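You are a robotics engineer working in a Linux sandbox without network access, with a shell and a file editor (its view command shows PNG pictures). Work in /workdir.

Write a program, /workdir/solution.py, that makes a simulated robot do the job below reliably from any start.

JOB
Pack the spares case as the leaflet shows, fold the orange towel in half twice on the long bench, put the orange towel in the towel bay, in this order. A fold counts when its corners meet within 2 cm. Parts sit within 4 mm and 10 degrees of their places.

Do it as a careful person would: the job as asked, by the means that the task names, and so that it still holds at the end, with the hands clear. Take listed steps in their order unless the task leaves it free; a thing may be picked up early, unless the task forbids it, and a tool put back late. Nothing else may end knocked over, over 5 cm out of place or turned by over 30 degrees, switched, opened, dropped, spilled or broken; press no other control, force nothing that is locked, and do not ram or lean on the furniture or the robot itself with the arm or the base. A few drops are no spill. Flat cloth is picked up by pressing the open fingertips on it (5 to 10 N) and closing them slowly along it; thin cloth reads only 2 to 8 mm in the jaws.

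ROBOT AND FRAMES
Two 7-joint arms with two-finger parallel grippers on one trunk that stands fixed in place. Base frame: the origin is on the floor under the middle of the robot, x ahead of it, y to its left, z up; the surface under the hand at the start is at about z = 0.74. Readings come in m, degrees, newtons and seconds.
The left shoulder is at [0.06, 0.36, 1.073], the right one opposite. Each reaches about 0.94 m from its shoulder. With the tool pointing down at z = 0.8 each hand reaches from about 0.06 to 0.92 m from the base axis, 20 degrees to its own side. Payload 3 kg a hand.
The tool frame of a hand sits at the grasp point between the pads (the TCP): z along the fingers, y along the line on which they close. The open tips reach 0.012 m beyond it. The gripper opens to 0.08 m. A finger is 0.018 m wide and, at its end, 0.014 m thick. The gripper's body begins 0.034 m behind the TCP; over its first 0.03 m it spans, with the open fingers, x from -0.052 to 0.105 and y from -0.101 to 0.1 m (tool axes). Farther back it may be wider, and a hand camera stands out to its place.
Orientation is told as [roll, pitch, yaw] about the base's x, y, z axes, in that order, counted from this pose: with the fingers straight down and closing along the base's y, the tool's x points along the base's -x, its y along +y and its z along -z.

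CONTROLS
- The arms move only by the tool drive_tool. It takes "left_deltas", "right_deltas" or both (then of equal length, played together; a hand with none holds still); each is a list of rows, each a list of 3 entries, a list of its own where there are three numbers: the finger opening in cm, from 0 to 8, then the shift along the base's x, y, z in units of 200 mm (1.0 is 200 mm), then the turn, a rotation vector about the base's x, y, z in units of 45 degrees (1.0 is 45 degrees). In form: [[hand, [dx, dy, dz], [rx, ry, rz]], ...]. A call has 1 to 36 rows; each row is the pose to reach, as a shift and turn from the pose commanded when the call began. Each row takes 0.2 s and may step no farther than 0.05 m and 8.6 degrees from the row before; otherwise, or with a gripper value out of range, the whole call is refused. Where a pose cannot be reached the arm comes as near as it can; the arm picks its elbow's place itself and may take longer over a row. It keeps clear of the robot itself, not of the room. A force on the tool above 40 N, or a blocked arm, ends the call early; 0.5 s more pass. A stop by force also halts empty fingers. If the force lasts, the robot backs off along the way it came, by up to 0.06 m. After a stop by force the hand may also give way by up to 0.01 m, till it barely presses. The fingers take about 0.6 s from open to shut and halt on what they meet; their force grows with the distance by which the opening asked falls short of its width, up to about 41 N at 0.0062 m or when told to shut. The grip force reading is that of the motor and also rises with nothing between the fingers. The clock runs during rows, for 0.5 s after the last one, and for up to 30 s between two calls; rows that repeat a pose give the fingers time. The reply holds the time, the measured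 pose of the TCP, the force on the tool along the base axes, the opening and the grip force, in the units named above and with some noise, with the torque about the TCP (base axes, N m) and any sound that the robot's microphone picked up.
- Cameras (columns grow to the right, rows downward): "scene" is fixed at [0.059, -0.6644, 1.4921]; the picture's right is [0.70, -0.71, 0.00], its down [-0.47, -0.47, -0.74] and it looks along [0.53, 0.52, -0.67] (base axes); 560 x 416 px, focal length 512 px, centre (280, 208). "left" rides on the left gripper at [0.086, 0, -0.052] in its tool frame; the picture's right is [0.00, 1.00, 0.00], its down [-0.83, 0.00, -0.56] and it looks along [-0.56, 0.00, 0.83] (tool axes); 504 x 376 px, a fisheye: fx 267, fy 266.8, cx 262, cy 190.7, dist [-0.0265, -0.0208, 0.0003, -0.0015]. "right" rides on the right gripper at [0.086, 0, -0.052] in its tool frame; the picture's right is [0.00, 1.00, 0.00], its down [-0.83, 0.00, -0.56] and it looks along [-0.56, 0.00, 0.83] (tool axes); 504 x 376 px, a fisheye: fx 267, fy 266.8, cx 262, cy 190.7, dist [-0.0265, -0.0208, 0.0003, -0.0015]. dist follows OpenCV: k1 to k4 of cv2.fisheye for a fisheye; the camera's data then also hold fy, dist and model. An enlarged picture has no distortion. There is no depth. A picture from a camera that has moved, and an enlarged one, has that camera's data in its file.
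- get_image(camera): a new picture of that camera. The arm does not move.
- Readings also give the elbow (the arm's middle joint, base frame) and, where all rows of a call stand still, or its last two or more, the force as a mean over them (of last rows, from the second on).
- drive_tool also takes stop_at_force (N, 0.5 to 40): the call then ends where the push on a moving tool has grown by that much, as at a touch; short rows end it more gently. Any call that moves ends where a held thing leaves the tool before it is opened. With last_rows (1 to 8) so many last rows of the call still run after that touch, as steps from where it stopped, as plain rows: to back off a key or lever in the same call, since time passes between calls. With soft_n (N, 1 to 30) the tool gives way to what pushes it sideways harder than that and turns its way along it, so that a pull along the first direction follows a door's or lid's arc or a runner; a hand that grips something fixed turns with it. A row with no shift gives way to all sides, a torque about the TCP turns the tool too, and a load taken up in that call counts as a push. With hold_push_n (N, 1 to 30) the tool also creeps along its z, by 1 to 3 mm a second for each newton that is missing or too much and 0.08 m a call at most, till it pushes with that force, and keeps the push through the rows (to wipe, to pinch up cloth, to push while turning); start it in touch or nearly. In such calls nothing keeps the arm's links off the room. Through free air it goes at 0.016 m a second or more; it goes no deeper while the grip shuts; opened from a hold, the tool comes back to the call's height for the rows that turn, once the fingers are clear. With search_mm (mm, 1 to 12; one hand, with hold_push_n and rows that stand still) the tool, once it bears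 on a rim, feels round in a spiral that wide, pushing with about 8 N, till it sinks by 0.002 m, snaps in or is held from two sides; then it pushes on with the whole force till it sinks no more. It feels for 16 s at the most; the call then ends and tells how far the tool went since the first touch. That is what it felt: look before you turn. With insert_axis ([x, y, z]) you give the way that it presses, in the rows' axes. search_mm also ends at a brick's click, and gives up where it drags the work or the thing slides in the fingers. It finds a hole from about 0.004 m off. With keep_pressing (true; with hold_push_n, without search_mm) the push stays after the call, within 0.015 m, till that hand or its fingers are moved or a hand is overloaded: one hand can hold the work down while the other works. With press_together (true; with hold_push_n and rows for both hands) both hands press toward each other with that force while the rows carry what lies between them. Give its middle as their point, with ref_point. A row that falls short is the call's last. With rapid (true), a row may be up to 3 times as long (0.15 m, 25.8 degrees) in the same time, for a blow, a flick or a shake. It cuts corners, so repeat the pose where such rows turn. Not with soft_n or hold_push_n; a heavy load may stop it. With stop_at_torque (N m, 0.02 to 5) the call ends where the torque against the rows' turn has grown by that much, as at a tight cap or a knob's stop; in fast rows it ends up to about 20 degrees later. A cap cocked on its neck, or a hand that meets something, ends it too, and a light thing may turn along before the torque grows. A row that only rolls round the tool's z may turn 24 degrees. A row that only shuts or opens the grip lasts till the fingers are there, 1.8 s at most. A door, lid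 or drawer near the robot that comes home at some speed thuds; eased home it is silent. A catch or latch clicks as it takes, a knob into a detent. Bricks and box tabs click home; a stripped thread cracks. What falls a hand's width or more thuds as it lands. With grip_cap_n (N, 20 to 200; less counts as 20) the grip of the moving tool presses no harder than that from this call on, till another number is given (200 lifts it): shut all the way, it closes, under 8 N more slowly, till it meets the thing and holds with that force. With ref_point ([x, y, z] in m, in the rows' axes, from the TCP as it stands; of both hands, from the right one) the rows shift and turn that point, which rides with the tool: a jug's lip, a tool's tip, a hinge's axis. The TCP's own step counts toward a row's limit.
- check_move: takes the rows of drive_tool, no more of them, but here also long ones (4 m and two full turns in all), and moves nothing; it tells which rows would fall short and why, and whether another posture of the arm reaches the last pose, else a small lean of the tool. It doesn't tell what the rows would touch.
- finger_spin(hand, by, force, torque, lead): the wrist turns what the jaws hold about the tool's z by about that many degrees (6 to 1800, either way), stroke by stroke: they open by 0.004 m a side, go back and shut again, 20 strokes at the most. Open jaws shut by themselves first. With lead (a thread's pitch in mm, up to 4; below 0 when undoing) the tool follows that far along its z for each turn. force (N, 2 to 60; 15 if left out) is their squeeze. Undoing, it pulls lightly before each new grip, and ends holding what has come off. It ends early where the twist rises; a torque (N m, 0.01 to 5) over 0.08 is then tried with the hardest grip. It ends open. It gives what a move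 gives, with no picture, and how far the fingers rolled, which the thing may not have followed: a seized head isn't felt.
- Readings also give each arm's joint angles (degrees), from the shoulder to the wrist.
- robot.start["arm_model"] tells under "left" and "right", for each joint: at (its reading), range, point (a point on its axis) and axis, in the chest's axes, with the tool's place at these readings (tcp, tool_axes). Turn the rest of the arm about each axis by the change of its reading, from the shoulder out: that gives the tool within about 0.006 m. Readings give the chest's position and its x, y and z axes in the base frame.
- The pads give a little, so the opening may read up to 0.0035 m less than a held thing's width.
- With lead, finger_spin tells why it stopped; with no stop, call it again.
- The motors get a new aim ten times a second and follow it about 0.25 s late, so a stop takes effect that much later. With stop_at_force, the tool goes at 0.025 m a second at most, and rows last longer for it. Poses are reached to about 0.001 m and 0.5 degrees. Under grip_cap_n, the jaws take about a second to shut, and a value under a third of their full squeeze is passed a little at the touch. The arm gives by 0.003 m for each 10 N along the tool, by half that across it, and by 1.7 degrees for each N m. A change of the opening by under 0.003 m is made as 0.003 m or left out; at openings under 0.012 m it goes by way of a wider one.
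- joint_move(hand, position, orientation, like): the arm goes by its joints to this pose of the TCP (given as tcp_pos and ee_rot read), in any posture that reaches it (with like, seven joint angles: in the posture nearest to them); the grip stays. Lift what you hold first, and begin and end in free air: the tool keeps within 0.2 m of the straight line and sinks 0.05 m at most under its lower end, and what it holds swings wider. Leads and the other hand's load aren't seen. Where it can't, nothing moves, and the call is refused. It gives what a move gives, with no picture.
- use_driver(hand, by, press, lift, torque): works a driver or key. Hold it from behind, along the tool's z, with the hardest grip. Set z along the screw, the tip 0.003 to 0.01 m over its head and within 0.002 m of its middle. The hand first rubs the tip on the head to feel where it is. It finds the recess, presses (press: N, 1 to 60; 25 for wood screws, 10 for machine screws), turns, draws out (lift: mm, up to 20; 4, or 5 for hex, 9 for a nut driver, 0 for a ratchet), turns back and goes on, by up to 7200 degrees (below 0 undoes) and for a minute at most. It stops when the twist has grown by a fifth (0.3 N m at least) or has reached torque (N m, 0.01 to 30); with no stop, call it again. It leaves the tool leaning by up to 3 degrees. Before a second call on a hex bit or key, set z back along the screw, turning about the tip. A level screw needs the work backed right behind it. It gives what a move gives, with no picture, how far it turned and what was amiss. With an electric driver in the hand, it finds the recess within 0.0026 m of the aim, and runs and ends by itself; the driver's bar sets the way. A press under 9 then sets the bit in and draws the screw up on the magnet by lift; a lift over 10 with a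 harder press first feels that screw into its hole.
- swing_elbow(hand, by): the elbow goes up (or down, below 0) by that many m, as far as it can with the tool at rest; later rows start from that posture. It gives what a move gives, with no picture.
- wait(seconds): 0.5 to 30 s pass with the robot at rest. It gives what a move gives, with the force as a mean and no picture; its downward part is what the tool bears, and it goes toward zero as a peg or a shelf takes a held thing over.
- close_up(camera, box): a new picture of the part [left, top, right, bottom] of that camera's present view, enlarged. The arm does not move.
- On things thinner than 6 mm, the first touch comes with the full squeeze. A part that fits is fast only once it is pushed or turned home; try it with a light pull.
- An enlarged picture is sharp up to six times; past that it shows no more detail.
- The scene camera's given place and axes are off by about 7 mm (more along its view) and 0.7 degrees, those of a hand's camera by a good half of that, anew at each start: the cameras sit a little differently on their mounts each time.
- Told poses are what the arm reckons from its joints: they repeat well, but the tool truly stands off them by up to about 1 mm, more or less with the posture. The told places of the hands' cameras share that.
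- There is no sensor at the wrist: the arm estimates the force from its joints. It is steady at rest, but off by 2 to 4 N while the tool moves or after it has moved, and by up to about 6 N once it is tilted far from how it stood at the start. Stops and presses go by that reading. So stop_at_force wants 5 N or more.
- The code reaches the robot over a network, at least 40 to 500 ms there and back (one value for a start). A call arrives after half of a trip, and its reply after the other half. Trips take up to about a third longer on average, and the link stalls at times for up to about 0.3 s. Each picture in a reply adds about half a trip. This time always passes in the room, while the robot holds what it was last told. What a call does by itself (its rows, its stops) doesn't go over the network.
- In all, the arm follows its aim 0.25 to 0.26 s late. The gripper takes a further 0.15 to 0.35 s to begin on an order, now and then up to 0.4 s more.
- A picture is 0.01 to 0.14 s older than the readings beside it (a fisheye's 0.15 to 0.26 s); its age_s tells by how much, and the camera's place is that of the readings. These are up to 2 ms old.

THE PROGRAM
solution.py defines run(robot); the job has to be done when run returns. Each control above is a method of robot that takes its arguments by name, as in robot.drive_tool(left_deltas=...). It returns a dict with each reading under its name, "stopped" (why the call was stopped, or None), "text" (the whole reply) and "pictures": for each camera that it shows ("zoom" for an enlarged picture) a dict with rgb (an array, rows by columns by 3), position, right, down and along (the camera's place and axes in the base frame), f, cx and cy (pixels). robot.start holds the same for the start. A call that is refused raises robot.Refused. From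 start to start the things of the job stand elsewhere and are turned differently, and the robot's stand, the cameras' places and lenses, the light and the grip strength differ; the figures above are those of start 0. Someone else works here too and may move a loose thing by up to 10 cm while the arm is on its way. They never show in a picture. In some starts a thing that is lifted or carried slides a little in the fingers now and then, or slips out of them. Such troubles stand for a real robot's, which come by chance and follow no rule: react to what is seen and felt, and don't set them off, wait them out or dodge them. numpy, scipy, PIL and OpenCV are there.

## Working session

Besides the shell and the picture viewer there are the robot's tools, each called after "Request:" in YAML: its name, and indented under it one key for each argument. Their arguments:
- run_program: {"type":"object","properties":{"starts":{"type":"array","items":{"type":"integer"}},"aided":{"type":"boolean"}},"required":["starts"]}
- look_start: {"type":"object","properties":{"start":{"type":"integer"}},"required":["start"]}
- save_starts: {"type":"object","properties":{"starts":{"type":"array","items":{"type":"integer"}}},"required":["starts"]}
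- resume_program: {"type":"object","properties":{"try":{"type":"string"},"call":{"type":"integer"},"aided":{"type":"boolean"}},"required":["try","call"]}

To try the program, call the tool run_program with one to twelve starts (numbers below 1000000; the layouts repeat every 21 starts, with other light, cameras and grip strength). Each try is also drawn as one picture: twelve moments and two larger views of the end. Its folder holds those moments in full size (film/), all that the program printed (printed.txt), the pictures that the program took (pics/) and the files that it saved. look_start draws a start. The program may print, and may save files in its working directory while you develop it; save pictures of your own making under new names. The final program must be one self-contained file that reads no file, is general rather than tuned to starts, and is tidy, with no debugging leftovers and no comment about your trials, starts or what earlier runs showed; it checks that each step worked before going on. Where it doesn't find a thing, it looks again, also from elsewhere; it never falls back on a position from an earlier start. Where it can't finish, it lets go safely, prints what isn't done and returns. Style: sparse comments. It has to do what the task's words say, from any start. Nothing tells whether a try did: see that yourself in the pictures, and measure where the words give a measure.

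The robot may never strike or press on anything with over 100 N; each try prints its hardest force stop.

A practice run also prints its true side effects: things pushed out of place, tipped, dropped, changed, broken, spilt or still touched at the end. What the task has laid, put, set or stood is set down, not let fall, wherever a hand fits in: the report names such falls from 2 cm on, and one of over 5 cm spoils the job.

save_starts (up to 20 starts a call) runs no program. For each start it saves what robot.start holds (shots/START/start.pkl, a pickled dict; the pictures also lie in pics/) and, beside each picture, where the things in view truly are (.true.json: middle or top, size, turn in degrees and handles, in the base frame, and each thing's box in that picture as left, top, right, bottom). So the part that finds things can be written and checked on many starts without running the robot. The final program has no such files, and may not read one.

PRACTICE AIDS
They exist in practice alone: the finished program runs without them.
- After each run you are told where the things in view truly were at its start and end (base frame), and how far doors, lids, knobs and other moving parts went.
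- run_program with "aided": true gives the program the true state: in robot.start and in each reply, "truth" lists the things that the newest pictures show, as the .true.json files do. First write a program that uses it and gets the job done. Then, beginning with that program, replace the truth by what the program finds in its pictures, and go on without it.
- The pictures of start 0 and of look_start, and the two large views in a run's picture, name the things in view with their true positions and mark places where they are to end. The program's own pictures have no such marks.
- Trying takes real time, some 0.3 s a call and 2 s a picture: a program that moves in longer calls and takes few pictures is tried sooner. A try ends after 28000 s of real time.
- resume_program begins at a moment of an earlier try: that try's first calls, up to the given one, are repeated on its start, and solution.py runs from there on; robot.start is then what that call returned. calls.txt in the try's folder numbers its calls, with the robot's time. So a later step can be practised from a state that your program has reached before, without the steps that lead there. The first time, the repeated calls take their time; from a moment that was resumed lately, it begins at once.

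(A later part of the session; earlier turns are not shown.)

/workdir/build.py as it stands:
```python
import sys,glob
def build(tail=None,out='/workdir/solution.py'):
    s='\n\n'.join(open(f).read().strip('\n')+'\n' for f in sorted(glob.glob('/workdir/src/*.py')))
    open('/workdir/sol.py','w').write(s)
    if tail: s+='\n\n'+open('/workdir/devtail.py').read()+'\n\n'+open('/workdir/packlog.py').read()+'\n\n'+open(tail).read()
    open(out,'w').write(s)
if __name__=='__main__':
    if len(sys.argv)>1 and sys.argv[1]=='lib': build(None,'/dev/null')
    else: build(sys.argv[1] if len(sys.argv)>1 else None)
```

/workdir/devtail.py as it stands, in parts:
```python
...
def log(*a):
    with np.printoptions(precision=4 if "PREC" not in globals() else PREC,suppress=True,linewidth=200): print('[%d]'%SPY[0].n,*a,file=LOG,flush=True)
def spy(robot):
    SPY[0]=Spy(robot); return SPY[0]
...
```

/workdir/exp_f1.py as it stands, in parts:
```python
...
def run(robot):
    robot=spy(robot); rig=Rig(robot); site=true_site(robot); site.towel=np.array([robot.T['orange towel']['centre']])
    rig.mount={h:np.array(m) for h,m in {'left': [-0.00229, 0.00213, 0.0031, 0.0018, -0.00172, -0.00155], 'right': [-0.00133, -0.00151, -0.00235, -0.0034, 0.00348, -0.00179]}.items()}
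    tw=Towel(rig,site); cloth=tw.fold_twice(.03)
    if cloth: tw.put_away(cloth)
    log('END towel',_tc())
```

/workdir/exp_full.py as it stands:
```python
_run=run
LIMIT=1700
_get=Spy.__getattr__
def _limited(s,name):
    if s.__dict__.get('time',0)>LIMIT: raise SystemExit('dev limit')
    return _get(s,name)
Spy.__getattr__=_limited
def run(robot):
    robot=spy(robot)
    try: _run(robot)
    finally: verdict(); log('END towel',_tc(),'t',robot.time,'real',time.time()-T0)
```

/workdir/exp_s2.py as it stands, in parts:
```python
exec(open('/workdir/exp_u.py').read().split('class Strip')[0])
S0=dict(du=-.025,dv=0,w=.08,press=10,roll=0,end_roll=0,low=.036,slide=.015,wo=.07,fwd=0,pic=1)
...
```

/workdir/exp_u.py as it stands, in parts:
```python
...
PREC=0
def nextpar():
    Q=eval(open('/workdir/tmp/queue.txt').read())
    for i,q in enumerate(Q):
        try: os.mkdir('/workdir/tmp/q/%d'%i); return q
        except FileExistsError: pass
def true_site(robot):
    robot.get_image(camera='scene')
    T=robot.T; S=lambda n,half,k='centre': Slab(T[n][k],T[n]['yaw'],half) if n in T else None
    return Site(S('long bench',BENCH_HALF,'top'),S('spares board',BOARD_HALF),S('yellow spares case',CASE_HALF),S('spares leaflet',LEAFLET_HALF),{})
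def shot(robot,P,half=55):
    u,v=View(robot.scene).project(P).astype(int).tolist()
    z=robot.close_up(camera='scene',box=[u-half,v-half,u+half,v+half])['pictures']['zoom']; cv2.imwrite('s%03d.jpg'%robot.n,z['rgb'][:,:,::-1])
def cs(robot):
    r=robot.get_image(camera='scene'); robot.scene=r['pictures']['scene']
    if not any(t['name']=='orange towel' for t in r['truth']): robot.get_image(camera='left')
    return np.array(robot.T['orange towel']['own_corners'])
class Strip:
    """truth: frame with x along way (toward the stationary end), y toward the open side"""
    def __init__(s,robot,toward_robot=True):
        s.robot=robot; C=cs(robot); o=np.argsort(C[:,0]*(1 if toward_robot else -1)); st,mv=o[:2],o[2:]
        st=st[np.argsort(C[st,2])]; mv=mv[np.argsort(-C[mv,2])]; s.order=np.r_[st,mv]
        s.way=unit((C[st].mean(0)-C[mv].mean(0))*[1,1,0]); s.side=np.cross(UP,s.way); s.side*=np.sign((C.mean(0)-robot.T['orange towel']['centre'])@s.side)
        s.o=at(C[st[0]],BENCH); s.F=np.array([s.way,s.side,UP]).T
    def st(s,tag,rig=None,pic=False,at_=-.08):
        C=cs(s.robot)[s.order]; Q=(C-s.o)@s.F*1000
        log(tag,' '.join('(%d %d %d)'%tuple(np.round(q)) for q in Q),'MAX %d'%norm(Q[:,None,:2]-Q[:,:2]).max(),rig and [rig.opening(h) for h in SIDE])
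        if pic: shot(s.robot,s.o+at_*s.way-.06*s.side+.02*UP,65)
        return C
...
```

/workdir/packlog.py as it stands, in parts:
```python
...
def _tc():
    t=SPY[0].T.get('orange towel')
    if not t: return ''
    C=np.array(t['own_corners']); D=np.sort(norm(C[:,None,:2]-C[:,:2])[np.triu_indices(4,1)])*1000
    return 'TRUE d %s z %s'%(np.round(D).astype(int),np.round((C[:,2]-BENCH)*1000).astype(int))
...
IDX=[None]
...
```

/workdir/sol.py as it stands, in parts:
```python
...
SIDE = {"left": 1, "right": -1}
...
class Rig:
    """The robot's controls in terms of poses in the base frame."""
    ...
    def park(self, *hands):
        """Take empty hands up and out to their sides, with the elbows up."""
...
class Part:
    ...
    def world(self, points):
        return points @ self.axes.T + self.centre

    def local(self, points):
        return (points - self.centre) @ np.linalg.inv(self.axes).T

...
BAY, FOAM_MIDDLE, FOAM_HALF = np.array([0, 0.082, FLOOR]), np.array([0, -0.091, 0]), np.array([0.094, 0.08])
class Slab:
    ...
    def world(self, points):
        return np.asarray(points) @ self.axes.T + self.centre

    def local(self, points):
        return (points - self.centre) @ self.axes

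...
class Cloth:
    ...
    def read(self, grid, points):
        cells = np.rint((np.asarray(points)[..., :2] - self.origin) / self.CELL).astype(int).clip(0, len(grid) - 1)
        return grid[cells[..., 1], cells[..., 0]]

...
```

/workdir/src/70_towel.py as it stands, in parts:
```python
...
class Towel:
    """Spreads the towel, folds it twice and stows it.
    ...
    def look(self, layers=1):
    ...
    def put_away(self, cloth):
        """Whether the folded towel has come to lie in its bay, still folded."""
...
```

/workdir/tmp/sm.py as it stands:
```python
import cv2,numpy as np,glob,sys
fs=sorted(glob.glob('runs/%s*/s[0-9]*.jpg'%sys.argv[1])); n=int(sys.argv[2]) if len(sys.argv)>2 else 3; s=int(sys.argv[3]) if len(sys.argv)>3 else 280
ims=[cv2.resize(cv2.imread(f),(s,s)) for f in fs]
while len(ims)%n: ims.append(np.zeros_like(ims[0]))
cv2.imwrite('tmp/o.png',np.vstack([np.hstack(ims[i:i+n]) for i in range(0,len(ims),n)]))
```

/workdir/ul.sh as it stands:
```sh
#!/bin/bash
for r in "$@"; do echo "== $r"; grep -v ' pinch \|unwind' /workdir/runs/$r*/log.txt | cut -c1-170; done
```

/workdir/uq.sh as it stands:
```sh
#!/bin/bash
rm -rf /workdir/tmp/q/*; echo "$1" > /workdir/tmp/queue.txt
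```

```bash
cd /workdir && cat > exp_s3.py <<'E'
exec(open('/workdir/exp_u.py').read().split('class Strip')[0]); del PREC
def run(robot):
    robot=spy(robot); rig=Rig(robot); site=true_site(robot); site.towel=np.array([robot.T['orange towel']['centre']])
    rig.mount={h:np.array(m) for h,m in {'left': [-0.00229, 0.00213, 0.0031, 0.0018, -0.00172, -0.00155], 'right': [-0.00133, -0.00151, -0.00235, -0.0034, 0.00348, -0.00179]}.items()}
    Towel.find_home=lambda s:(0,0); tw=Towel(rig,site); tw.open_end,tw.open_side=np.array([0,1.,0]),np.array([-1.,0,0])
    C=cs(robot); IDX[0]=list(np.argsort(C[:,2])),C
    q=nextpar()
    if q:
        f=tw.pinch_pose; tw.pinch_pose=lambda h,s,y,w,p: (f(h,s,y,w,p)[0],f(h,s,y,w,p)[1]*(1 if abs(p[0])==q else 9)+(abs(p[0])!=q)*2)
    tw.put_away(tw.look(4)); rig.park(*SIDE); cs(robot); shot(robot,site.case.world(BAY),70)
    log('END towel',_tc(),site.case.local(np.array(robot.T['orange towel']['centre']))-BAY)
E
./uq.sh "[0,32]"; python3 build.py exp_s3.py
```

```text
(no output)
```

Request:
resume_program:
  try: "072_start9"
  call: 153
  aided: true

```text
start 9: the program ran to its end; ended at 412 s after 28 calls; force stops 0; side effects: none; picture: runs/080_start9/film.png
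truly, at the start (base frame, m): yellow spares case middle [0.558, -0.391, 0.755], turned 151.0 degrees; green grease pot middle [0.566, 0.243, 0.764], turned -78.0 degrees; orange seal pot middle [0.381, 0.262, 0.768], turned 109.0 degrees; blue line spool middle [0.468, 0.208, 0.758], turned 162.0 degrees; teal defog bottle middle [0.602, 0.368, 0.782], turned -58.0 degrees; marker beacon middle [0.501, 0.358, 0.779], turned -4.0 degrees; black valve stopper middle [0.367, 0.369, 0.763], turned -6.0 degrees; brass valve insert middle [0.429, 0.359, 0.76], turned 31.0 degrees; pink mouthpiece middle [0.636, 0.189, 0.751], turned -3.0 degrees; purple torch battery middle [0.614, 0.323, 0.78], turned -50.0 degrees; inflator nipple middle [0.319, 0.325, 0.748], turned 18.0 degrees; orange towel middle [0.592, 0.026, 0.762], its own corners [[0.563, -0.016, 0.743], [0.512, 0.073, 0.743], [0.547, 0.085, 0.785], [0.673, -0.084, 0.743]], 29% lying open; long bench top [0.699, -0.54, 0.74], turned -90.0 degrees; towel bay top [0.519, -0.463, 0.745], turned 151.0 degrees; spares board middle [0.498, 0.3, 0.748], turned -90.0 degrees
truly, at the end (base frame, m): yellow spares case middle [0.558, -0.391, 0.755], turned 151.0 degrees; green grease pot middle [0.566, 0.243, 0.764], turned -78.0 degrees; orange seal pot middle [0.381, 0.262, 0.768], turned 109.0 degrees; blue line spool middle [0.468, 0.208, 0.758], turned 162.0 degrees; teal defog bottle middle [0.602, 0.368, 0.782], turned -58.0 degrees; marker beacon middle [0.501, 0.358, 0.779], turned -4.0 degrees; black valve stopper middle [0.367, 0.369, 0.763], turned -6.0 degrees; brass valve insert middle [0.429, 0.359, 0.76], turned 31.0 degrees; pink mouthpiece middle [0.636, 0.189, 0.751], turned -3.0 degrees;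 purple torch battery middle [0.614, 0.323, 0.78], turned -50.0 degrees; inflator nipple middle [0.319, 0.325, 0.748], turned 18.0 degrees; orange towel middle [0.515, -0.461, 0.759], its own corners [[0.605, -0.43, 0.75], [0.594, -0.438, 0.748], [0.59, -0.431, 0.767], [0.608, -0.431, 0.759]], 26% lying open; long bench top [0.699, -0.54, 0.74], turned -90.0 degrees; towel bay top [0.519, -0.463, 0.745], turned 151.0 degrees
```

Request:
resume_program:
  try: "072_start9"
  call: 153
  aided: true

```text
start 9: the program ran to its end; ended at 408 s after 28 calls; force stops 0; side effects: none; picture: runs/081_start9/film.png
truly, at the start (base frame, m): yellow spares case middle [0.558, -0.391, 0.755], turned 151.0 degrees; green grease pot middle [0.566, 0.243, 0.764], turned -78.0 degrees; orange seal pot middle [0.381, 0.262, 0.768], turned 109.0 degrees; blue line spool middle [0.468, 0.208, 0.758], turned 162.0 degrees; teal defog bottle middle [0.602, 0.368, 0.782], turned -58.0 degrees; marker beacon middle [0.501, 0.358, 0.779], turned -4.0 degrees; black valve stopper middle [0.367, 0.369, 0.763], turned -6.0 degrees; brass valve insert middle [0.429, 0.359, 0.76], turned 31.0 degrees; pink mouthpiece middle [0.636, 0.189, 0.751], turned -3.0 degrees; purple torch battery middle [0.614, 0.323, 0.78], turned -50.0 degrees; inflator nipple middle [0.319, 0.325, 0.748], turned 18.0 degrees; orange towel middle [0.592, 0.026, 0.762], its own corners [[0.563, -0.016, 0.743], [0.512, 0.073, 0.743], [0.547, 0.085, 0.785], [0.673, -0.084, 0.743]], 29% lying open; long bench top [0.699, -0.54, 0.74], turned -90.0 degrees; towel bay top [0.519, -0.463, 0.745], turned 151.0 degrees; spares board middle [0.498, 0.3, 0.748], turned -90.0 degrees
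truly, at the end (base frame, m): yellow spares case middle [0.558, -0.391, 0.755], turned 151.0 degrees; green grease pot middle [0.566, 0.243, 0.764], turned -78.0 degrees; orange seal pot middle [0.381, 0.262, 0.768], turned 109.0 degrees; blue line spool middle [0.468, 0.208, 0.758], turned 162.0 degrees; teal defog bottle middle [0.602, 0.368, 0.782], turned -58.0 degrees; marker beacon middle [0.501, 0.358, 0.779], turned -4.0 degrees; black valve stopper middle [0.367, 0.369, 0.763], turned -6.0 degrees; brass valve insert middle [0.429, 0.359, 0.76], turned 31.0 degrees; pink mouthpiece middle [0.636, 0.189, 0.751], turned -3.0 degrees; purple torch battery middle [0.614, 0.323, 0.78], turned -50.0 degrees; inflator nipple middle [0.319, 0.325, 0.748], turned 18.0 degrees; orange towel middle [0.517, -0.469, 0.761], its own corners [[0.428, -0.498, 0.751], [0.442, -0.494, 0.748], [0.443, -0.497, 0.767], [0.425, -0.495, 0.76]], 25% lying open; long bench top [0.699, -0.54, 0.74], turned -90.0 degrees; towel bay top [0.519, -0.463, 0.745], turned 151.0 degrees
```

```bash
cd /workdir && ./ul.sh 080 081; python3 tmp/sm.py '08[01]' 2 420
```

```text
== 080
[11] LOOK 4 t=368 [0.531 0.082] sides [150 134 138 136] stray 5 TRUE d [ 3  3 12 13 14 15] z [ 7  3 24 15]
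[15]   lift True [('r', [0.531, 0.059], 0.0159)]
[25] LOOK 4 t=407 [ 0.517 -0.461] sides [139 137 140 145] stray 11 TRUE d [ 3  8 14 15 16 18] z [10  8 27 19]
[25]   TOP est-sil [-16, -12] TRUE B,B',A' [[6, 12], [9, 13], [-7, 4]] A moved [391, -447] sil-A [11, 17]
[25]   in_bay True
[25]   put_away True
[28] END towel TRUE d [ 3  8 14 15 16 18] z [10  8 27 19] [0.0037 0.0001 0.014 ]
== 081
[11] LOOK 4 t=368 [0.531 0.082] sides [150 134 138 136] stray 5 TRUE d [ 3  3 12 13 14 15] z [ 7  3 24 15]
[15]   lift True [('r', [0.537, 0.059], 0.0154)]
[25] LOOK 4 t=404 [ 0.513 -0.468] sides [138 131 142 113] stray 10 TRUE d [ 3  4 15 15 17 18] z [11  8 27 20]
[25]   TOP est-sil [-16, -8] TRUE B,B',A' [[10, 10], [14, 9], [-2, 2]] A moved [-285, 569] sil-A [14, 10]
[25]   in_bay True
[25]   put_away True
[28] END towel TRUE d [ 3  4 15 15 17 18] z [11  8 27 20] [-0.002   0.0061  0.016 ]
```

View /workdir/tmp/o.png

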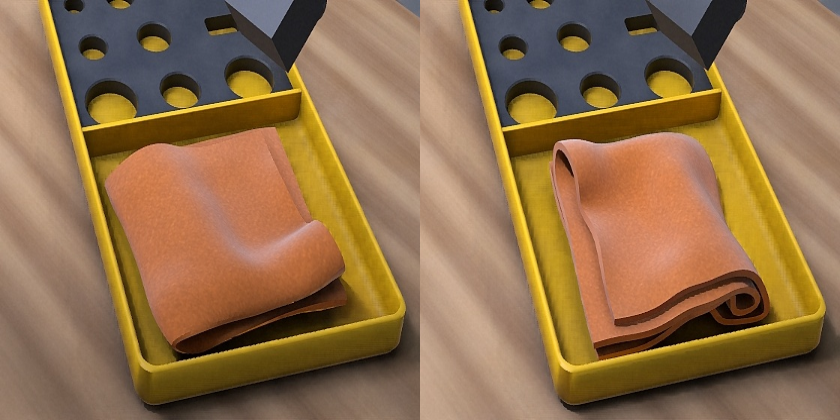

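```bash
cd /workdir
python3 build.py exp_full.py
```

```text
(no output)
```

Request:
run_program:
  starts: [15,4]
  aided: true

```text
start 15: the program crashed; ended at 1703 s after 660 calls; force stops 0; side effects: spares towel is still touched; picture: runs/082_start15/film.png
truly, at the start (base frame, m): yellow spares case middle [0.858, -0.28, 0.755], turned -118.0 degrees; green grease pot middle [0.264, 0.14, 0.761], turned 101.0 degrees; orange seal pot middle [0.45, 0.052, 0.755], turned 46.0 degrees; blue line spool middle [0.537, 0.216, 0.761], turned -76.0 degrees; teal defog bottle middle [0.414, 0.23, 0.782], turned -98.0 degrees; marker beacon middle [0.471, 0.376, 0.771], turned -22.0 degrees; black valve stopper middle [0.33, 0.158, 0.763], turned -45.0 degrees; brass valve insert middle [0.467, 0.163, 0.76], turned -180.0 degrees; pink mouthpiece middle [0.342, 0.11, 0.767], turned -138.0 degrees; purple torch battery middle [0.4, 0.299, 0.772], turned 90.0 degrees; inflator nipple middle [0.332, 0.228, 0.761], turned 133.0 degrees; orange towel middle [0.683, 0.076, 0.764], its own corners [[0.704, 0.031, 0.743], [0.601, 0.037, 0.753], [0.591, 0.103, 0.771], [0.776, 0.043, 0.748]], 27% lying open; long bench top [1.159, -0.241, 0.74], turned -45.0 degrees; towel bay top [0.931, -0.318, 0.745], turned -118.0 degrees; spares board middle [0.435, 0.209, 0.748], turned -45.0 degrees; spares leaflet middle [0.904, 0.315, 0.873], turned -48.0 degrees
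truly, at the end (base frame, m): yellow spares case middle [0.858, -0.279, 0.755], turned -118.0 degrees; green grease pot middle [0.849, -0.205, 0.761], turned -135.0 degrees; orange seal pot middle [0.822, -0.26, 0.765], turned -16.0 degrees; blue line spool middle [0.794, -0.313, 0.758], turned -73.0 degrees; teal defog bottle middle [0.769, -0.238, 0.779], turned -96.0 degrees; marker beacon middle [0.743, -0.287, 0.776], turned -20.0 degrees; black valve stopper middle [0.741, -0.188, 0.76], turned -43.0 degrees; brass valve insert middle [0.717, -0.233, 0.757], turned -178.0 degrees; pink mouthpiece middle [0.798, -0.182, 0.764], turned 62.0 degrees; purple torch battery middle [0.761, -0.151, 0.777], turned 91.0 degrees; inflator nipple middle [0.697, -0.272, 0.766], turned 134.0 degrees; orange towel middle [0.585, -0.004, 0.744], its own corners [[0.548, -0.173, 0.742], [0.431, 0.075, 0.742], [0.642, 0.176, 0.744], [0.762, -0.074, 0.746]], 91% lying open; long bench top [1.159, -0.241, 0.74], turned -45.0 degrees; towel bay top [0.931, -0.317, 0.745], turned -118.0 degrees; spares board middle [0.435, 0.209, 0.748], turned -45.0 degrees
truly, parts that move: door lever turns from 0 (shut) to 40 (open) degrees: -0 at the start, -0 to -0 on the way, -0 at the end; door turns from 0 (shut) to 100 (open) degrees: 0 at the start, 0 to 0 on the way, 0 at the end
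Starting on the towel again: the towel does not come to lie flat.
dev limit

start 4: the program crashed; ended at 1704 s after 698 calls; force stops 1, the hardest at 40 N; side effects: none; picture: runs/082_start4/film.png
truly, at the start (base frame, m): yellow spares case middle [0.484, -0.255, 0.755], turned -6.0 degrees; green grease pot middle [0.559, 0.266, 0.764], turned -91.0 degrees; orange seal pot middle [0.476, 0.369, 0.768], turned -180.0 degrees; blue line spool middle [0.345, 0.358, 0.761], turned 172.0 degrees; teal defog bottle middle [0.592, 0.333, 0.782], turned -67.0 degrees; marker beacon middle [0.41, 0.292, 0.779], turned 132.0 degrees; black valve stopper middle [0.446, 0.17, 0.755], turned 89.0 degrees; brass valve insert middle [0.355, 0.253, 0.76], turned -13.0 degrees; pink mouthpiece middle [0.669, 0.214, 0.759], turned 83.0 degrees; purple torch battery middle [0.395, 0.378, 0.78], turned -143.0 degrees; inflator nipple middle [0.545, 0.357, 0.769], turned -75.0 degrees; orange towel middle [0.604, 0.037, 0.763], its own corners [[0.588, -0.006, 0.743], [0.523, 0.066, 0.757], [0.553, 0.125, 0.77], [0.638, -0.052, 0.747]], 27% lying open; long bench top [0.699, -0.54, 0.74], turned -90.0 degrees; towel bay top [0.492, -0.174, 0.745], turned -6.0 degrees; spares board middle [0.496, 0.306, 0.748], turned -91.0 degrees; spares leaflet middle [0.933, -0.081, 0.873], turned -99.0 degrees
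truly, at the end (base frame, m): yellow spares case middle [0.484, -0.257, 0.755], turned -6.0 degrees; green grease pot middle [0.419, -0.293, 0.761], turned -36.0 degrees; orange seal pot middle [0.422, -0.14, 0.761], turned 175.0 degrees; blue line spool middle [0.54, -0.304, 0.758], turned -140.0 degrees; teal defog bottle middle [0.481, -0.356, 0.779], turned -43.0 degrees; marker beacon middle [0.536, -0.361, 0.776], turned 126.0 degrees; black valve stopper middle [0.445, -0.399, 0.76], turned 178.0 degrees; brass valve insert middle [0.495, -0.404, 0.757], turned -19.0 degrees; pink mouthpiece middle [0.416, -0.349, 0.764], turned 174.0 degrees; purple torch battery middle [0.403, -0.395, 0.777], turned -150.0 degrees; inflator nipple middle [0.538, -0.408, 0.766], turned 7.0 degrees; orange towel middle [0.51, 0.073, 0.752], its own corners [[0.518, 0.003, 0.758], [0.642, 0.144, 0.753], [0.6, -0.054, 0.743], [0.46, 0.017, 0.743]], 47% lying open; long bench top [0.699, -0.54, 0.74], turned -90.0 degrees; towel bay top [0.492, -0.175, 0.745], turned -6.0 degrees
Passing over a part for now: the seal pot is not in sight.
Passing over a part for now: the seal pot is not in sight.
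Passing over a part for now: the seal pot is not in sight.
dev limit
```

```bash
cd /workdir; ls -d runs/08[2-9]*; for r in runs/082*; do echo == $r; cat $r/printed.txt | tail -5; grep -v ' confirm \| find \| held \| case sup\|unwind\|picked\|placed\|PLAN t' $r/log.txt | cut -c1-175; done
```

```text
runs/082_start15
runs/082_start4
== runs/082_start15
Starting on the towel again: the towel does not come to lie flat.
dev limit
[46] PACKED line spool t=75
[56]   lower left 3.1 [1.0, 2.2, -0.6] stopped in row 4 (right hand): the force on the tool changed by as muc
[71] PACKED seal pot t=124
[80] TROUBLE in place : the case has moved
[91] SEARCH grease pot
[112] PACKED grease pot t=224
[125] PACKED mouthpiece t=252
[141] PACKED marker beacon t=288
[154] PACKED defog bottle t=314
[167] PACKED valve insert t=337
[180] PACKED valve stopper t=361
[193] PACKED inflator nipple t=386
[206] PACKED torch battery t=411
[206] INSPECT
[212] INSPECTED [] t=421
[212] END linesp 0.5/0 sealpo 0.3/0 greapo 1.9/0 moutmo 1.7/0 markbe 1.2/0 defobo 1.1/0 valvin 1.2/0 valvst 1.1/0 inflni 1.6/0 torcba 0.9/0
[212] HOME (array([0.624, 0.008, 0.74 ]), np.float64(114.99980764089861))
[218] LOOK 1 t=439 [0.69 0.07] sides [126 154 126 232] stray 51 TRUE d [ 67  73 103 134 175 194] z [ 3 13 31  8]
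[218]   spread_by_edge False
[223]   lift True [('l', [0.622, 0.096], 0.0041)]
[223]   lay to [0.645 0.03 ] 115 sense -1 span 0.00
[227]   spread_by_tip None
[234] LOOK 1 t=484 [ 0.638 -0.011] sides [281 142 275 156] stray 57 TRUE d [ 72  88 176 201 236 272] z [11 13 11  3]
[234]   spread_by_edge False
[239]   lift True [('l', [0.743, 0.025], 0.0044)]
[239]   lay to [0.645 0.03 ] 115 sense -1 span 0.00
[242]   spread_by_tip None
[249] LOOK 1 t=532 [0.594 0.025] sides [276 131 277 267] stray 50 TRUE d [ 80 168 234 239 248 322] z [45  3  6 26]
[256]   lift True [('l', [0.582, 0.114], 0.0044), ('r', [0.476, -0.035], 0.0067)]
[256]   lay to [0.612 0.008] 115 sense -1 span 0.18
[260]   spread_by_edge True
[267] LOOK 1 t=584 [ 0.598 -0.013] sides [265 243 223 278] stray 24 TRUE d [164 253 264 277 323 350] z [3 3 8 6]
[274]   lift True [('l', [0.639, 0.119], 0.0041), ('r', [0.711, -0.099], 0.0041)]
[274]   lay to [0.618 0.002] 115 sense 1 span 0.24
[279]   spread_by_edge True
[286] LOOK 1 t=630 [0.641 0.007] sides [272 278 275 271] stray 7 TRUE d [260 266 271 277 377 383] z [3 3 5 5]
[286]   plan cost 1.27 way -152 end 117
[292]   lift True [('l', [0.497, 0.064], 0.0041), ('r', [0.604, -0.147], 0.0041)]
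[292]   lay to [0.612 0.008] 115 sense -1 span 0.24
[296]   spread_by_edge True
[303] LOOK 1 t=682 [ 0.592 -0.002] sides [253 277 259 279] stray 14 TRUE d [244 247 273 277 364 373] z [3 3 4 5]
[309]   lift True [('l', [0.459, 0.06], 0.0041), ('r', [0.559, -0.15], 0.0044)]
[309]   lay to [0.612 0.008] 115 sense -1 span 0.24
[313]   spread_by_edge True
[320] LOOK 1 t=730 [ 0.588 -0.005] sides [255 281 277 276] stray 11 TRUE d [244 268 276 277 372 381] z [3 5 4 6]
[326]   lift True [('l', [0.457, 0.068], 0.0041), ('r', [0.54, -0.158], 0.0041)]
[326]   lay to [0.612 0.008] 115 sense -1 span 0.24
[330]   spread_by_edge True
[337] LOOK 1 t=780 [ 0.586 -0.004] sides [255 280 277 276] stray 10 TRUE d [244 270 277 278 372 384] z [3 6 4 6]
[344]   lift True [('l', [0.454, 0.069], 0.0041), ('r', [0.537, -0.156], 0.0041)]
[344]   lay to [0.612 0.008] 115 sense -1 span 0.24
[348]   spread_by_edge True
[355] LOOK 1 t=825 [0.588 0.001] sides [265 278 249 277] stray 10 TRUE d [242 249 275 277 367 372] z [3 4 4 5]
[361]   lift True [('l', [0.451, 0.067], 0.0041), ('r', [0.562, -0.146], 0.006)]
[361]   lay to [0.612 0.008] 115 sense -1 span 0.24
[365]   spread_by_edge True
[372] LOOK 1 t=873 [ 0.577 -0.018] sides [269 272 249 277] stray 6 TRUE d [241 257 277 277 372 373] z [1 5 4 6]
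[378]   lift True [('l', [0.446, 0.061], 0.0041), ('r', [0.529, -0.162], 0.0044)]
[378]   lay to [0.612 0.008] 115 sense -1 span 0.24
[382]   spread_by_edge True
[389] LOOK 1 t=918 [0.59 0.  ] sides [271 276 250 278] stray 23 TRUE d [243 254 274 278 367 376] z [3 4 4 6]
[395]   lift True [('l', [0.45, 0.061], 0.0044), ('r', [0.576, -0.138], 0.0046)]
[395]   lay to [0.612 0.008] 115 sense -1 span 0.24
[399]   spread_by_edge True
[406] LOOK 1 t=972 [ 0.587 -0.012] sides [263 281 197 278] stray 8 TRUE d [157 254 272 277 307 369] z [3 4 4 5]
[412]   lift True [('l', [0.634, 0.12], 0.0039), ('r', [0.698, -0.106], 0.0041)]
[412]   lay to [0.618 0.002] 115 sense 1 span 0.24
[416]   spread_by_edge True
[423] LOOK 1 t=1016 [0.642 0.018] sides [286 278 256 275] stray 11 TRUE d [242 270 271 279 366 384] z [3 8 3 3]
[429]   lift True [('l', [0.501, 0.081], 0.0044), ('r', [0.601, -0.134], 0.0041)]
[429]   lay to [0.612 0.008] 115 sense -1 span 0.24
[433]   spread_by_edge True
[440] LOOK 1 t=1069 [ 0.587 -0.004] sides [264 276 272 278] stray 11 TRUE d [255 257 275 278 376 377] z [3 6 3 7]
[440]   plan cost 1.17 way -155 end 113
[447]   lift True [('l', [0.449, 0.062], 0.0044), ('r', [0.546, -0.151], 0.0044)]
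[447]   lay to [0.612 0.008] 115 sense -1 span 0.24
[451]   spread_by_edge True
[458] LOOK 1 t=1125 [ 0.588 -0.007] sides [256 280 278 277] stray 9 TRUE d [247 269 276 278 374 382] z [3 8 3 7]
[464]   lift True [('l', [0.455, 0.066], 0.0044), ('r', [0.54, -0.156], 0.0041)]
[464]   lay to [0.612 0.008] 115 sense -1 span 0.24
[468]   spread_by_edge True
[475] LOOK 1 t=1178 [ 0.587 -0.001] sides [274 278 251 277] stray 11 TRUE d [237 259 275 278 366 376] z [3 6 3 7]
[481]   lift True [('l', [0.446, 0.059], 0.0044), ('r', [0.565, -0.146], 0.0071)]
[481]   lay to [0.612 0.008] 115 sense -1 span 0.24
[485]   spread_by_edge True
[485] TROUBLE in spread : the towel does not come to lie flat
[485] TROUBLE in fold_twice : the towel does not come to lie flat
[499] LOOK 1 t=1242 [ 0.58  -0.016] sides [265 275 233 278] stray 10 TRUE d [218 255 272 278 357 368] z [3 8 3 7]
[507]   lift True [('l', [0.632, 0.121], 0.0041), ('r', [0.701, -0.102], 0.0041)]
[507]   lay to [0.618 0.002] 115 sense 1 span 0.24
[511]   spread_by_edge True
[518] LOOK 1 t=1296 [0.641 0.015] sides [278 279 254 276] stray 11 TRUE d [241 262 273 278 364 382] z [3 8 5 3]
[524]   lift True [('l', [0.502, 0.075], 0.0046), ('r', [0.608, -0.138], 0.0041)]
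[524]   lay to [0.612 0.008] 115 sense -1 span 0.24
[528]   spread_by_edge True
[535] LOOK 1 t=1341 [0.588 0.001] sides [275 280 250 277] stray 12 TRUE d [237 260 275 276 364 377] z [3 6 4 6]
[541]   lift True [('l', [0.445, 0.061], 0.0044), ('r', [0.563, -0.143], 0.0064)]
[541]   lay to [0.612 0.008] 115 sense -1 span 0.24
[545]   spread_by_edge True
[552] LOOK 1 t=1394 [ 0.58  -0.014] sides [270 268 232 281] stray 20 TRUE d [196 260 275 277 342 370] z [3 7 4 6]
[558]   lift True [('l', [0.637, 0.119], 0.0055), ('r', [0.698, -0.106], 0.0044)]
[558]   lay to [0.618 0.002] 115 sense 1 span 0.24
[562]   spread_by_edge True
[569] LOOK 1 t=1443 [0.641 0.016] sides [285 280 256 275] stray 12 TRUE d [242 269 270 278 365 384] z [3 7 4 4]
[575]   lift True [('l', [0.5, 0.078], 0.0044), ('r', [0.604, -0.138], 0.0041)]
[575]   lay to [0.612 0.008] 115 sense -1 span 0.24
[579]   spread_by_edge True
[586] LOOK 1 t=1497 [ 0.589 -0.003] sides [261 279 265 277] stray 9 TRUE d [251 254 276 277 374 375] z [3 5 3 6]
[586]   plan cost 1.16 way -155 end 114
[592]   lift True [('l', [0.628, 0.144], 0.0039), ('r', [0.725, -0.065], 0.0041)]
[592]   lay to [0.618 0.002] 115 sense 1 span 0.24
[597]   spread_by_edge True
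[604] LOOK 1 t=1543 [0.64  0.013] sides [276 280 252 277] stray 11 TRUE d [241 262 273 278 365 380] z [3 3 5 3]
[610]   lift True [('l', [0.501, 0.076], 0.0041), ('r', [0.606, -0.139], 0.0051)]
[610]   lay to [0.612 0.008] 115 sense -1 span 0.24
[614]   spread_by_edge True
[621] LOOK 1 t=1598 [ 0.588 -0.002] sides [259 279 264 277] stray 10 TRUE d [248 252 275 277 372 373] z [3 6 4 6]
[621]   plan cost 1.17 way -155 end 114
[627]   lift True [('l', [0.625, 0.145], 0.0041), ('r', [0.724, -0.065], 0.0041)]
[627]   lay to [0.618 0.002] 115 sense 1 span 0.24
[631]   spread_by_edge True
[638] LOOK 1 t=1640 [0.639 0.014] sides [274 279 255 277] stray 10 TRUE d [243 259 272 279 365 380] z [3 6 5 3]
[644]   lift True [('l', [0.502, 0.078], 0.0041), ('r', [0.603, -0.138], 0.0041)]
[644]   lay to [0.612 0.008] 115 sense -1 span 0.24
[648]   spread_by_edge True
[655] LOOK 1 t=1684 [ 0.589 -0.002] sides [260 280 262 276] stray 9 TRUE d [250 251 276 277 372 374] z [3 5 4 6]
[655]   plan cost 1.17 way -155 end 115
[660] END linesp 0.5/0 sealpo 0.3/0 greapo 1.9/0 moutmo 1.7/0 markbe 1.2/0 defobo 1.1/0 valvin 1.2/0 valvst 1.1/0 inflni 1.6/0 torcba 0.9/0
[660] END towel TRUE d [234 236 274 277 361 363] z [2 2 4 6] t 1703.0 real 1818.9676387310028
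== runs/082_start4
Passing over a part for now: the seal pot is not in sight.
Passing over a part for now: the seal pot is not in sight.
Passing over a part for now: the seal pot is not in sight.
dev limit
[46] PACKED line spool t=84
[54] SEARCH seal pot
[70]   lower left 3.7 [-0.8, 0.0, 1.8] stopped in row 4 (right hand): the force on the tool changed by as muc
[80] SEARCH seal pot
[86] PLAN none seal pot c[ 0.4208 -0.1394  0.7616] tilt 89.9 sc 0.81 con 0.77 m 0.47 odds -0.15 sup 0.80 | err [-0.2 -0.4  0.6] ttilt 90
[86] SEARCH seal pot
[92] PLAN none seal pot c[ 0.4209 -0.1393  0.7611] tilt 90.6 sc 0.86 con 0.78 m 0.57 odds -0.15 sup 0.79 | err [-0.1 -0.3  0.1] ttilt 90
[92] SEARCH seal pot
[164] TROUBLE in search : the seal pot is not in sight
[164] TROUBLE in pack : the seal pot is not in sight
[178] PACKED grease pot t=397
[190]   lower left 2.7 [0.8, 1.4, 1.6] stopped in row 4 (left hand): the force on the tool changed by as much
[205]   lower left 1.0 [0.7, 0.3, 1.9] stopped in row 3 (right hand): the force on the tool changed by as muc
[208] PACKED mouthpiece t=465
[222] PACKED marker beacon t=495
[234]   lower left 1.7 [-0.5, 1.0, 0.1] stopped in row 3 (right hand): the force on the tool changed by as muc
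[237] PACKED defog bottle t=532
[250] PACKED valve insert t=561
[261]   lower left 4.1 [-0.1, 0.0, 1.9] stopped in row 4 (left hand): the force on the tool changed by as much
[273]   lower left 5.0 [0.9, 1.6, 2.6] stopped in row 4 (left hand): the force on the tool changed by as much
[290] PACKED valve stopper t=658
[302]   lower left 11.3 [2.2, 0.0, -1.0] stopped in row 4 (right hand): the force on the tool changed by as muc
[306] PLAN none inflator nipple c[ 0.5328 -0.4004  0.7784] tilt 167.3 sc 0.43 con 0.42 m 0.40 odds -0.15 sup 0.70 | err [-2.2  2.6 12.4] ttilt 26
[306] SEARCH inflator nipple
[312] PLAN none inflator nipple c[ 0.4547 -0.2947  0.7614] tilt 92.9 sc 0.40 con 0.18 m 0.94 odds -0.15 sup 0.11 | err [-80.3 108.3  -4.6] ttilt 26
[312] SEARCH inflator nipple
[329]   lower left 4.0 [-0.3, -1.3, -0.3] stopped in row 4 (right hand): the force on the tool changed by as muc
[330]   FEEL left 0.9 [1.7 0.2 0.9] [-3.0, 0.2, 4.7] None ['the right tool went since the first touch: [0.0014, -0.0001, -0.0028]']
[333] PACKED inflator nipple t=775
[347] PACKED torch battery t=805
[347] INSPECT
[353] INSPECTED ['seal pot'] t=816
[353] END linesp 0.6/0 sealpo 168.0/90 greapo 2.0/0 moutmo 1.7/0 markbe 1.2/0 defobo 2.3/0 valvin 1.3/0 valvst 1.1/0 inflni 1.6/0 torcba 2.0/0
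[353] PLAN none seal pot c[ 0.4218 -0.1376  0.7595] tilt 90.4 sup 0.00 | err [-0.2  2.4 -1.5] ttilt 90
[353] SEARCH seal pot
[359] PLAN none seal pot c[ 0.4219 -0.1405  0.7612] tilt 90.4 sc 0.86 con 0.78 m 0.58 odds -0.15 sup 0.75 | err [-0.1 -0.5  0.2] ttilt 90
[359] SEARCH seal pot
[431] TROUBLE in search : the seal pot is not in sight
[431] TROUBLE in pack : the seal pot is not in sight
[432] INSPECT
[438] INSPECTED ['seal pot'] t=1015
[438] END linesp 0.6/0 sealpo 168.0/90 greapo 2.0/0 moutmo 1.7/0 markbe 1.2/0 defobo 2.3/0 valvin 1.3/0 valvst 1.1/0 inflni 1.6/0 torcba 2.0/0
[438] SEARCH seal pot
[444] PLAN none seal pot c[ 0.4219 -0.1406  0.7616] tilt 90.4 sc 0.85 con 0.78 m 0.56 odds -0.15 sup 0.78 | err [-0.1 -0.6  0.6] ttilt 90
[444] SEARCH seal pot
[450] PLAN none seal pot c[ 0.4217 -0.1405  0.7614] tilt 90.0 sc 0.85 con 0.78 m 0.56 odds -0.15 sup 0.55 | err [-0.3 -0.5  0.4] ttilt 90
[450] SEARCH seal pot
[465] SEARCH seal pot
[507] SEARCH seal pot
[578] TROUBLE in search : the seal pot is not in sight
[578] TROUBLE in pack : the seal pot is not in sight
[580] INSPECT
[586] INSPECTED ['seal pot'] t=1367
[586] END linesp 0.6/0 sealpo 168.0/90 greapo 2.0/0 moutmo 1.7/0 markbe 1.2/0 defobo 2.3/0 valvin 1.3/0 valvst 1.1/0 inflni 1.6/0 torcba 2.0/0
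[586] HOME (array([0.552, 0.08 , 0.74 ]), np.float64(90.34304731338062))
[592] LOOK 1 t=1382 [0.61  0.031] sides [164 186  98 178] stray 27 TRUE d [ 66  68  97 136 165 196] z [ 3 17 30  7]
[592]   spread_by_edge False
[597]   lift True [('l', [0.666, -0.026], 0.0051)]
[597]   lay to [0.555 0.081] 90 sense -1 span 0.00
[600]   spread_by_tip None
[607] LOOK 1 t=1428 [0.519 0.113] sides [140 293 209 144] stray 25 TRUE d [111 111 151 191 208 237] z [3 3 3 3]
[614]   lift True [('l', [0.554, 0.193], 0.0042), ('r', [0.615, 0.034], 0.0066)]
[614]   lay to [0.548 0.079] 90 sense 1 span 0.17
[618]   spread_by_edge True
[626] LOOK 1 t=1491 [0.585 0.096] sides [262 178 270 215] stray 37 TRUE d [181 196 220 251 258 342] z [3 3 3 3]
[633]   lift True [('l', [0.676, 0.171], 0.0042), ('r', [0.677, 0.032], 0.0033)]
[633]   lay to [0.548 0.079] 90 sense 1 span 0.14
[637]   spread_by_edge True
[644] LOOK 1 t=1546 [0.555 0.07 ] sides [269 281 159 266] stray 26 TRUE d [169 245 253 261 276 369] z [3 9 9 4]
[650]   lift True [('l', [0.48, 0.171], 0.0042), ('r', [0.445, -0.044], 0.0042)]
[650]   lay to [0.547 0.081] 90 sense -1 span 0.22
[654]   spread_by_edge True
[661] LOOK 1 t=1598 [0.521 0.075] sides [260 270 272 280] stray 11 TRUE d [253 257 275 275 372 379] z [3 8 7 4]
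[661]   plan cost 1.03 way 2 end -88
[661]   FLAT sil-true [[3, -3], [3, 2]]
[665]   lift True [('l', [0.412, 0.177], 0.0045), ('r', [0.406, -0.033], 0.0048)]
[675] LOOK 2 t=1632 [0.584 0.073] sides [138 280 134 291] stray 8 TRUE d [ 17  18 259 274 275 290] z [3 8 9 9]
[675]   STRIP est [[10, -5], [10, 5]] sil [[14, -3], [4, 2]] TRUE [[15, -9], [16, 7]] A moved [[0, 0], [0, 0]]
[681]   lift False [('r', [0.591, 0.191], 0.0603)]
[687] LOOK 2 t=1657 [0.582 0.042] sides [141 264 136 256] stray 10 TRUE d [ 14  18 232 244 247 259] z [ 3  8  8 12]
[687]   STRIP est [[-24, -7], [-24, -1]] sil [[36, -6], [60, 0]] TRUE [[15, -10], [-12, 8]] A moved [[21, -4], [64, -6]]
[687]   spread_by_edge False
[692]   lift True [('l', [0.54, 0.149], 0.0045)]
[692]   lay to [0.555 0.081] 90 sense -1 span 0.00
[696]   spread_by_tip None
[696] FOLD FAILED t=1695
[698] END linesp 0.6/0 sealpo 168.0/90 greapo 2.0/0 moutmo 1.7/0 markbe 1.2/0 defobo 2.3/0 valvin 1.3/0 valvst 1.1/0 inflni 1.6/0 torcba 2.0/0
[698] END towel TRUE d [ 60 100 157 188 202 222] z [18 13  3  3] t 1704.2 real 1413.9588115215302
```

```bash
cd /workdir && cat tmp/c1.py; python3 tmp/c1.py 082_start15:302,319,354,371,422,439; grep -n '^3[01][0-9] ' runs/082_start15/drive.txt | cut -c1-330 | sed -n 2,12p
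```

```text
import sys; sys.path.insert(0,'/workdir')
from dv import *
ims=[];labs=[]
for a in sys.argv[1:]:
    run,ns=a.split(':'); V=views(run)
    for n in map(int,ns.split(',')):
        vs=[v for v in V if n-5<v.n<=n]
        for v in vs[:1]+vs[-1:]:
            im=bgr(v).copy()
            for c in v.truth['orange towel']['own_corners']:
                u=v.project(np.array(c)); cv2.circle(im,(int(u[0]),int(u[1])),2,(0,255,0),-1)
            ims.append(im); labs.append('%s %d'%(run,v.n))
mont(ims,'/workdir/tmp/o.png',4,.75,labs)
210:302 681.9 632 [('r', 11, [0.6392, -0.0219, 1.0439], [4.5, 31.8, -26.7], [-1.8, -1.9, 0.0], 0.0798, 0.0, [-2.6, 39.8, 36.6, 73.7, 6.4, 86.9, 56.9])] {}  
211:304 688.2 637 [('l', 20, [0.46, 0.1294, 0.9197], [-0.3, 0.1, -63.8], [1.4, -0.3, 3.4], 0.0403, 0.0, [-3.3, -0.1, 33.2, 144.0, 0.5, 36.3, -34.3]), ('r', 20, [0.559, -0.2199, 0.9199], [0.1, 0.4, 123.4], [-1.4, -0.1, 0.6], 0.0398, 0.0, [-47.9, 18.2, 63.4, 132.3, -25.1, 42.2, -89.9])] {}  
212:305 690.0 639 [('l', 6, [0.4581, 0.0603, 0.7827], [0.1, 0.0, -63.7], [-0.7, 0.0, 2.2], 0.0403, 0.1, [8.9, 27.7, 24.0, 134.7, -30.2, 22.3, -5.1]), ('r', 6, [0.5589, -0.1493, 0.7832], [0.0, -0.2, 123.0], [-1.1, -1.3, 0.1], 0.0398, 0.1, [-20.5, 38.8, 40.0, 124.3, -46.8, 33.3, -68.6])] {}  
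213:306 692.1 641 [('l', 3, [0.4602, 0.0604, 0.7569], [0.2, -0.1, -63.6], [0.4, -0.8, 5.6], 0.0403, 0.1, [11.7, 31.7, 20.4, 133.1, -33.2, 19.7, -2.8])] {'stop_at_force': 6} stopped in row 3 (left hand): the force on the tool changed by as much as was asked; the commanded pose now lies on the row's line, as far along as the tool 
214:307 694.2 643 [('r', 3, [0.5598, -0.15, 0.7572], [-0.1, -0.1, 123.0], [-0.9, -2.5, 1.6], 0.0398, 0.1, [-17.9, 41.8, 36.6, 122.9, -49.7, 31.1, -66.7])] {'stop_at_force': 6} stopped in row 3 (right hand): the force on the tool changed by as much as was asked; the commanded pose now lies on the row's line, as far along as the t
215:308 699.2 650 [('l', 11, [0.4611, 0.0604, 0.7562], [0.2, 0.1, -63.8], [-1.1, -0.4, 7.5], 0.0044, 32.4, [11.8, 31.8, 20.3, 132.8, -33.2, 20.0, -3.0]), ('r', 11, [0.5598, -0.1496, 0.7564], [-0.4, 0.1, 123.1], [0.8, -0.9, 7.0], 0.0044, 32.0, [-17.5, 41.8, 36.2, 122.9, -50.2, 30.7, -66.4])] {'hold_push_n': 7}  
216:309 700.4 652 [('l', 3, [0.4599, 0.0607, 0.7795], [0.1, -0.3, -63.8], [-0.3, -1.7, 1.0], 0.0041, 31.8, [9.2, 28.2, 23.4, 134.6, -30.4, 21.6, -5.2]), ('r', 3, [0.559, -0.1505, 0.7782], [0.4, -0.1, 123.2], [-1.2, 0.6, 0.3], 0.0044, 31.6, [-19.7, 39.1, 39.1, 124.0, -46.8, 33.2, -68.8])] {}  
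217:310 704.9 660 [('l', 17, [0.7282, 0.1899, 1.0301], [-0.1, -0.1, -64.7], [0.0, -1.0, 0.0], 0.0041, 32.0, [-7.3, 29.6, 27.1, 86.5, -13.9, 67.4, -42.6]), ('r', 17, [0.8266, -0.0211, 1.03], [-23.9, 0.3, 114.7], [-2.3, 2.1, -1.5], 0.0041, 32.5, [-0.6, 53.6, 42.5, 61.7, -40.7, 52.9, -74.6])] {}  
218:311 708.3 666 [('l', 14, [0.461, 0.0664, 0.7619], [0.0, 0.1, -65.1], [0.1, -0.9, 2.1], 0.0041, 32.3, [11.0, 30.5, 20.6, 133.9, -31.5, 20.1, -6.1]), ('r', 14, [0.559, -0.1456, 0.7617], [-0.4, 0.1, 114.9], [-0.5, 1.0, 1.1], 0.0044, 32.1, [-19.0, 42.0, 38.4, 122.9, -51.3, 32.2, -57.1])] {}  
219:312 715.2 673 [('l', 6, [0.4609, 0.0663, 0.762], [0.0, 0.1, -65.1], [0.1, -0.6, 2.2], 0.0453, 0.0, [11.0, 30.5, 20.6, 133.9, -31.5, 20.1, -6.1]), ('r', 6, [0.559, -0.1455, 0.7616], [-0.4, 0.1, 114.9], [0.2, 1.2, 0.9], 0.0453, 0.0, [-19.0, 42.0, 38.4, 122.9, -51.2, 32.2, -57.1])] {}  
220:313 717.1 675 [('l', 3, [0.462, 0.0656, 0.9002], [0.0, 0.1, -65.1], [-0.3, -1.8, 1.3], 0.0453, 0.1, [-1.1, 9.6, 36.7, 137.3, -10.0, 35.5, -21.7]), ('r', 3, [0.5605, -0.1455, 0.9005], [-0.2, 0.0, 115.0], [-1.3, -0.2, -0.5], 0.0453, 0.0, [-33.2, 25.2, 56.7, 126.9, -31.6, 42.9, -70.0])] {}  
```

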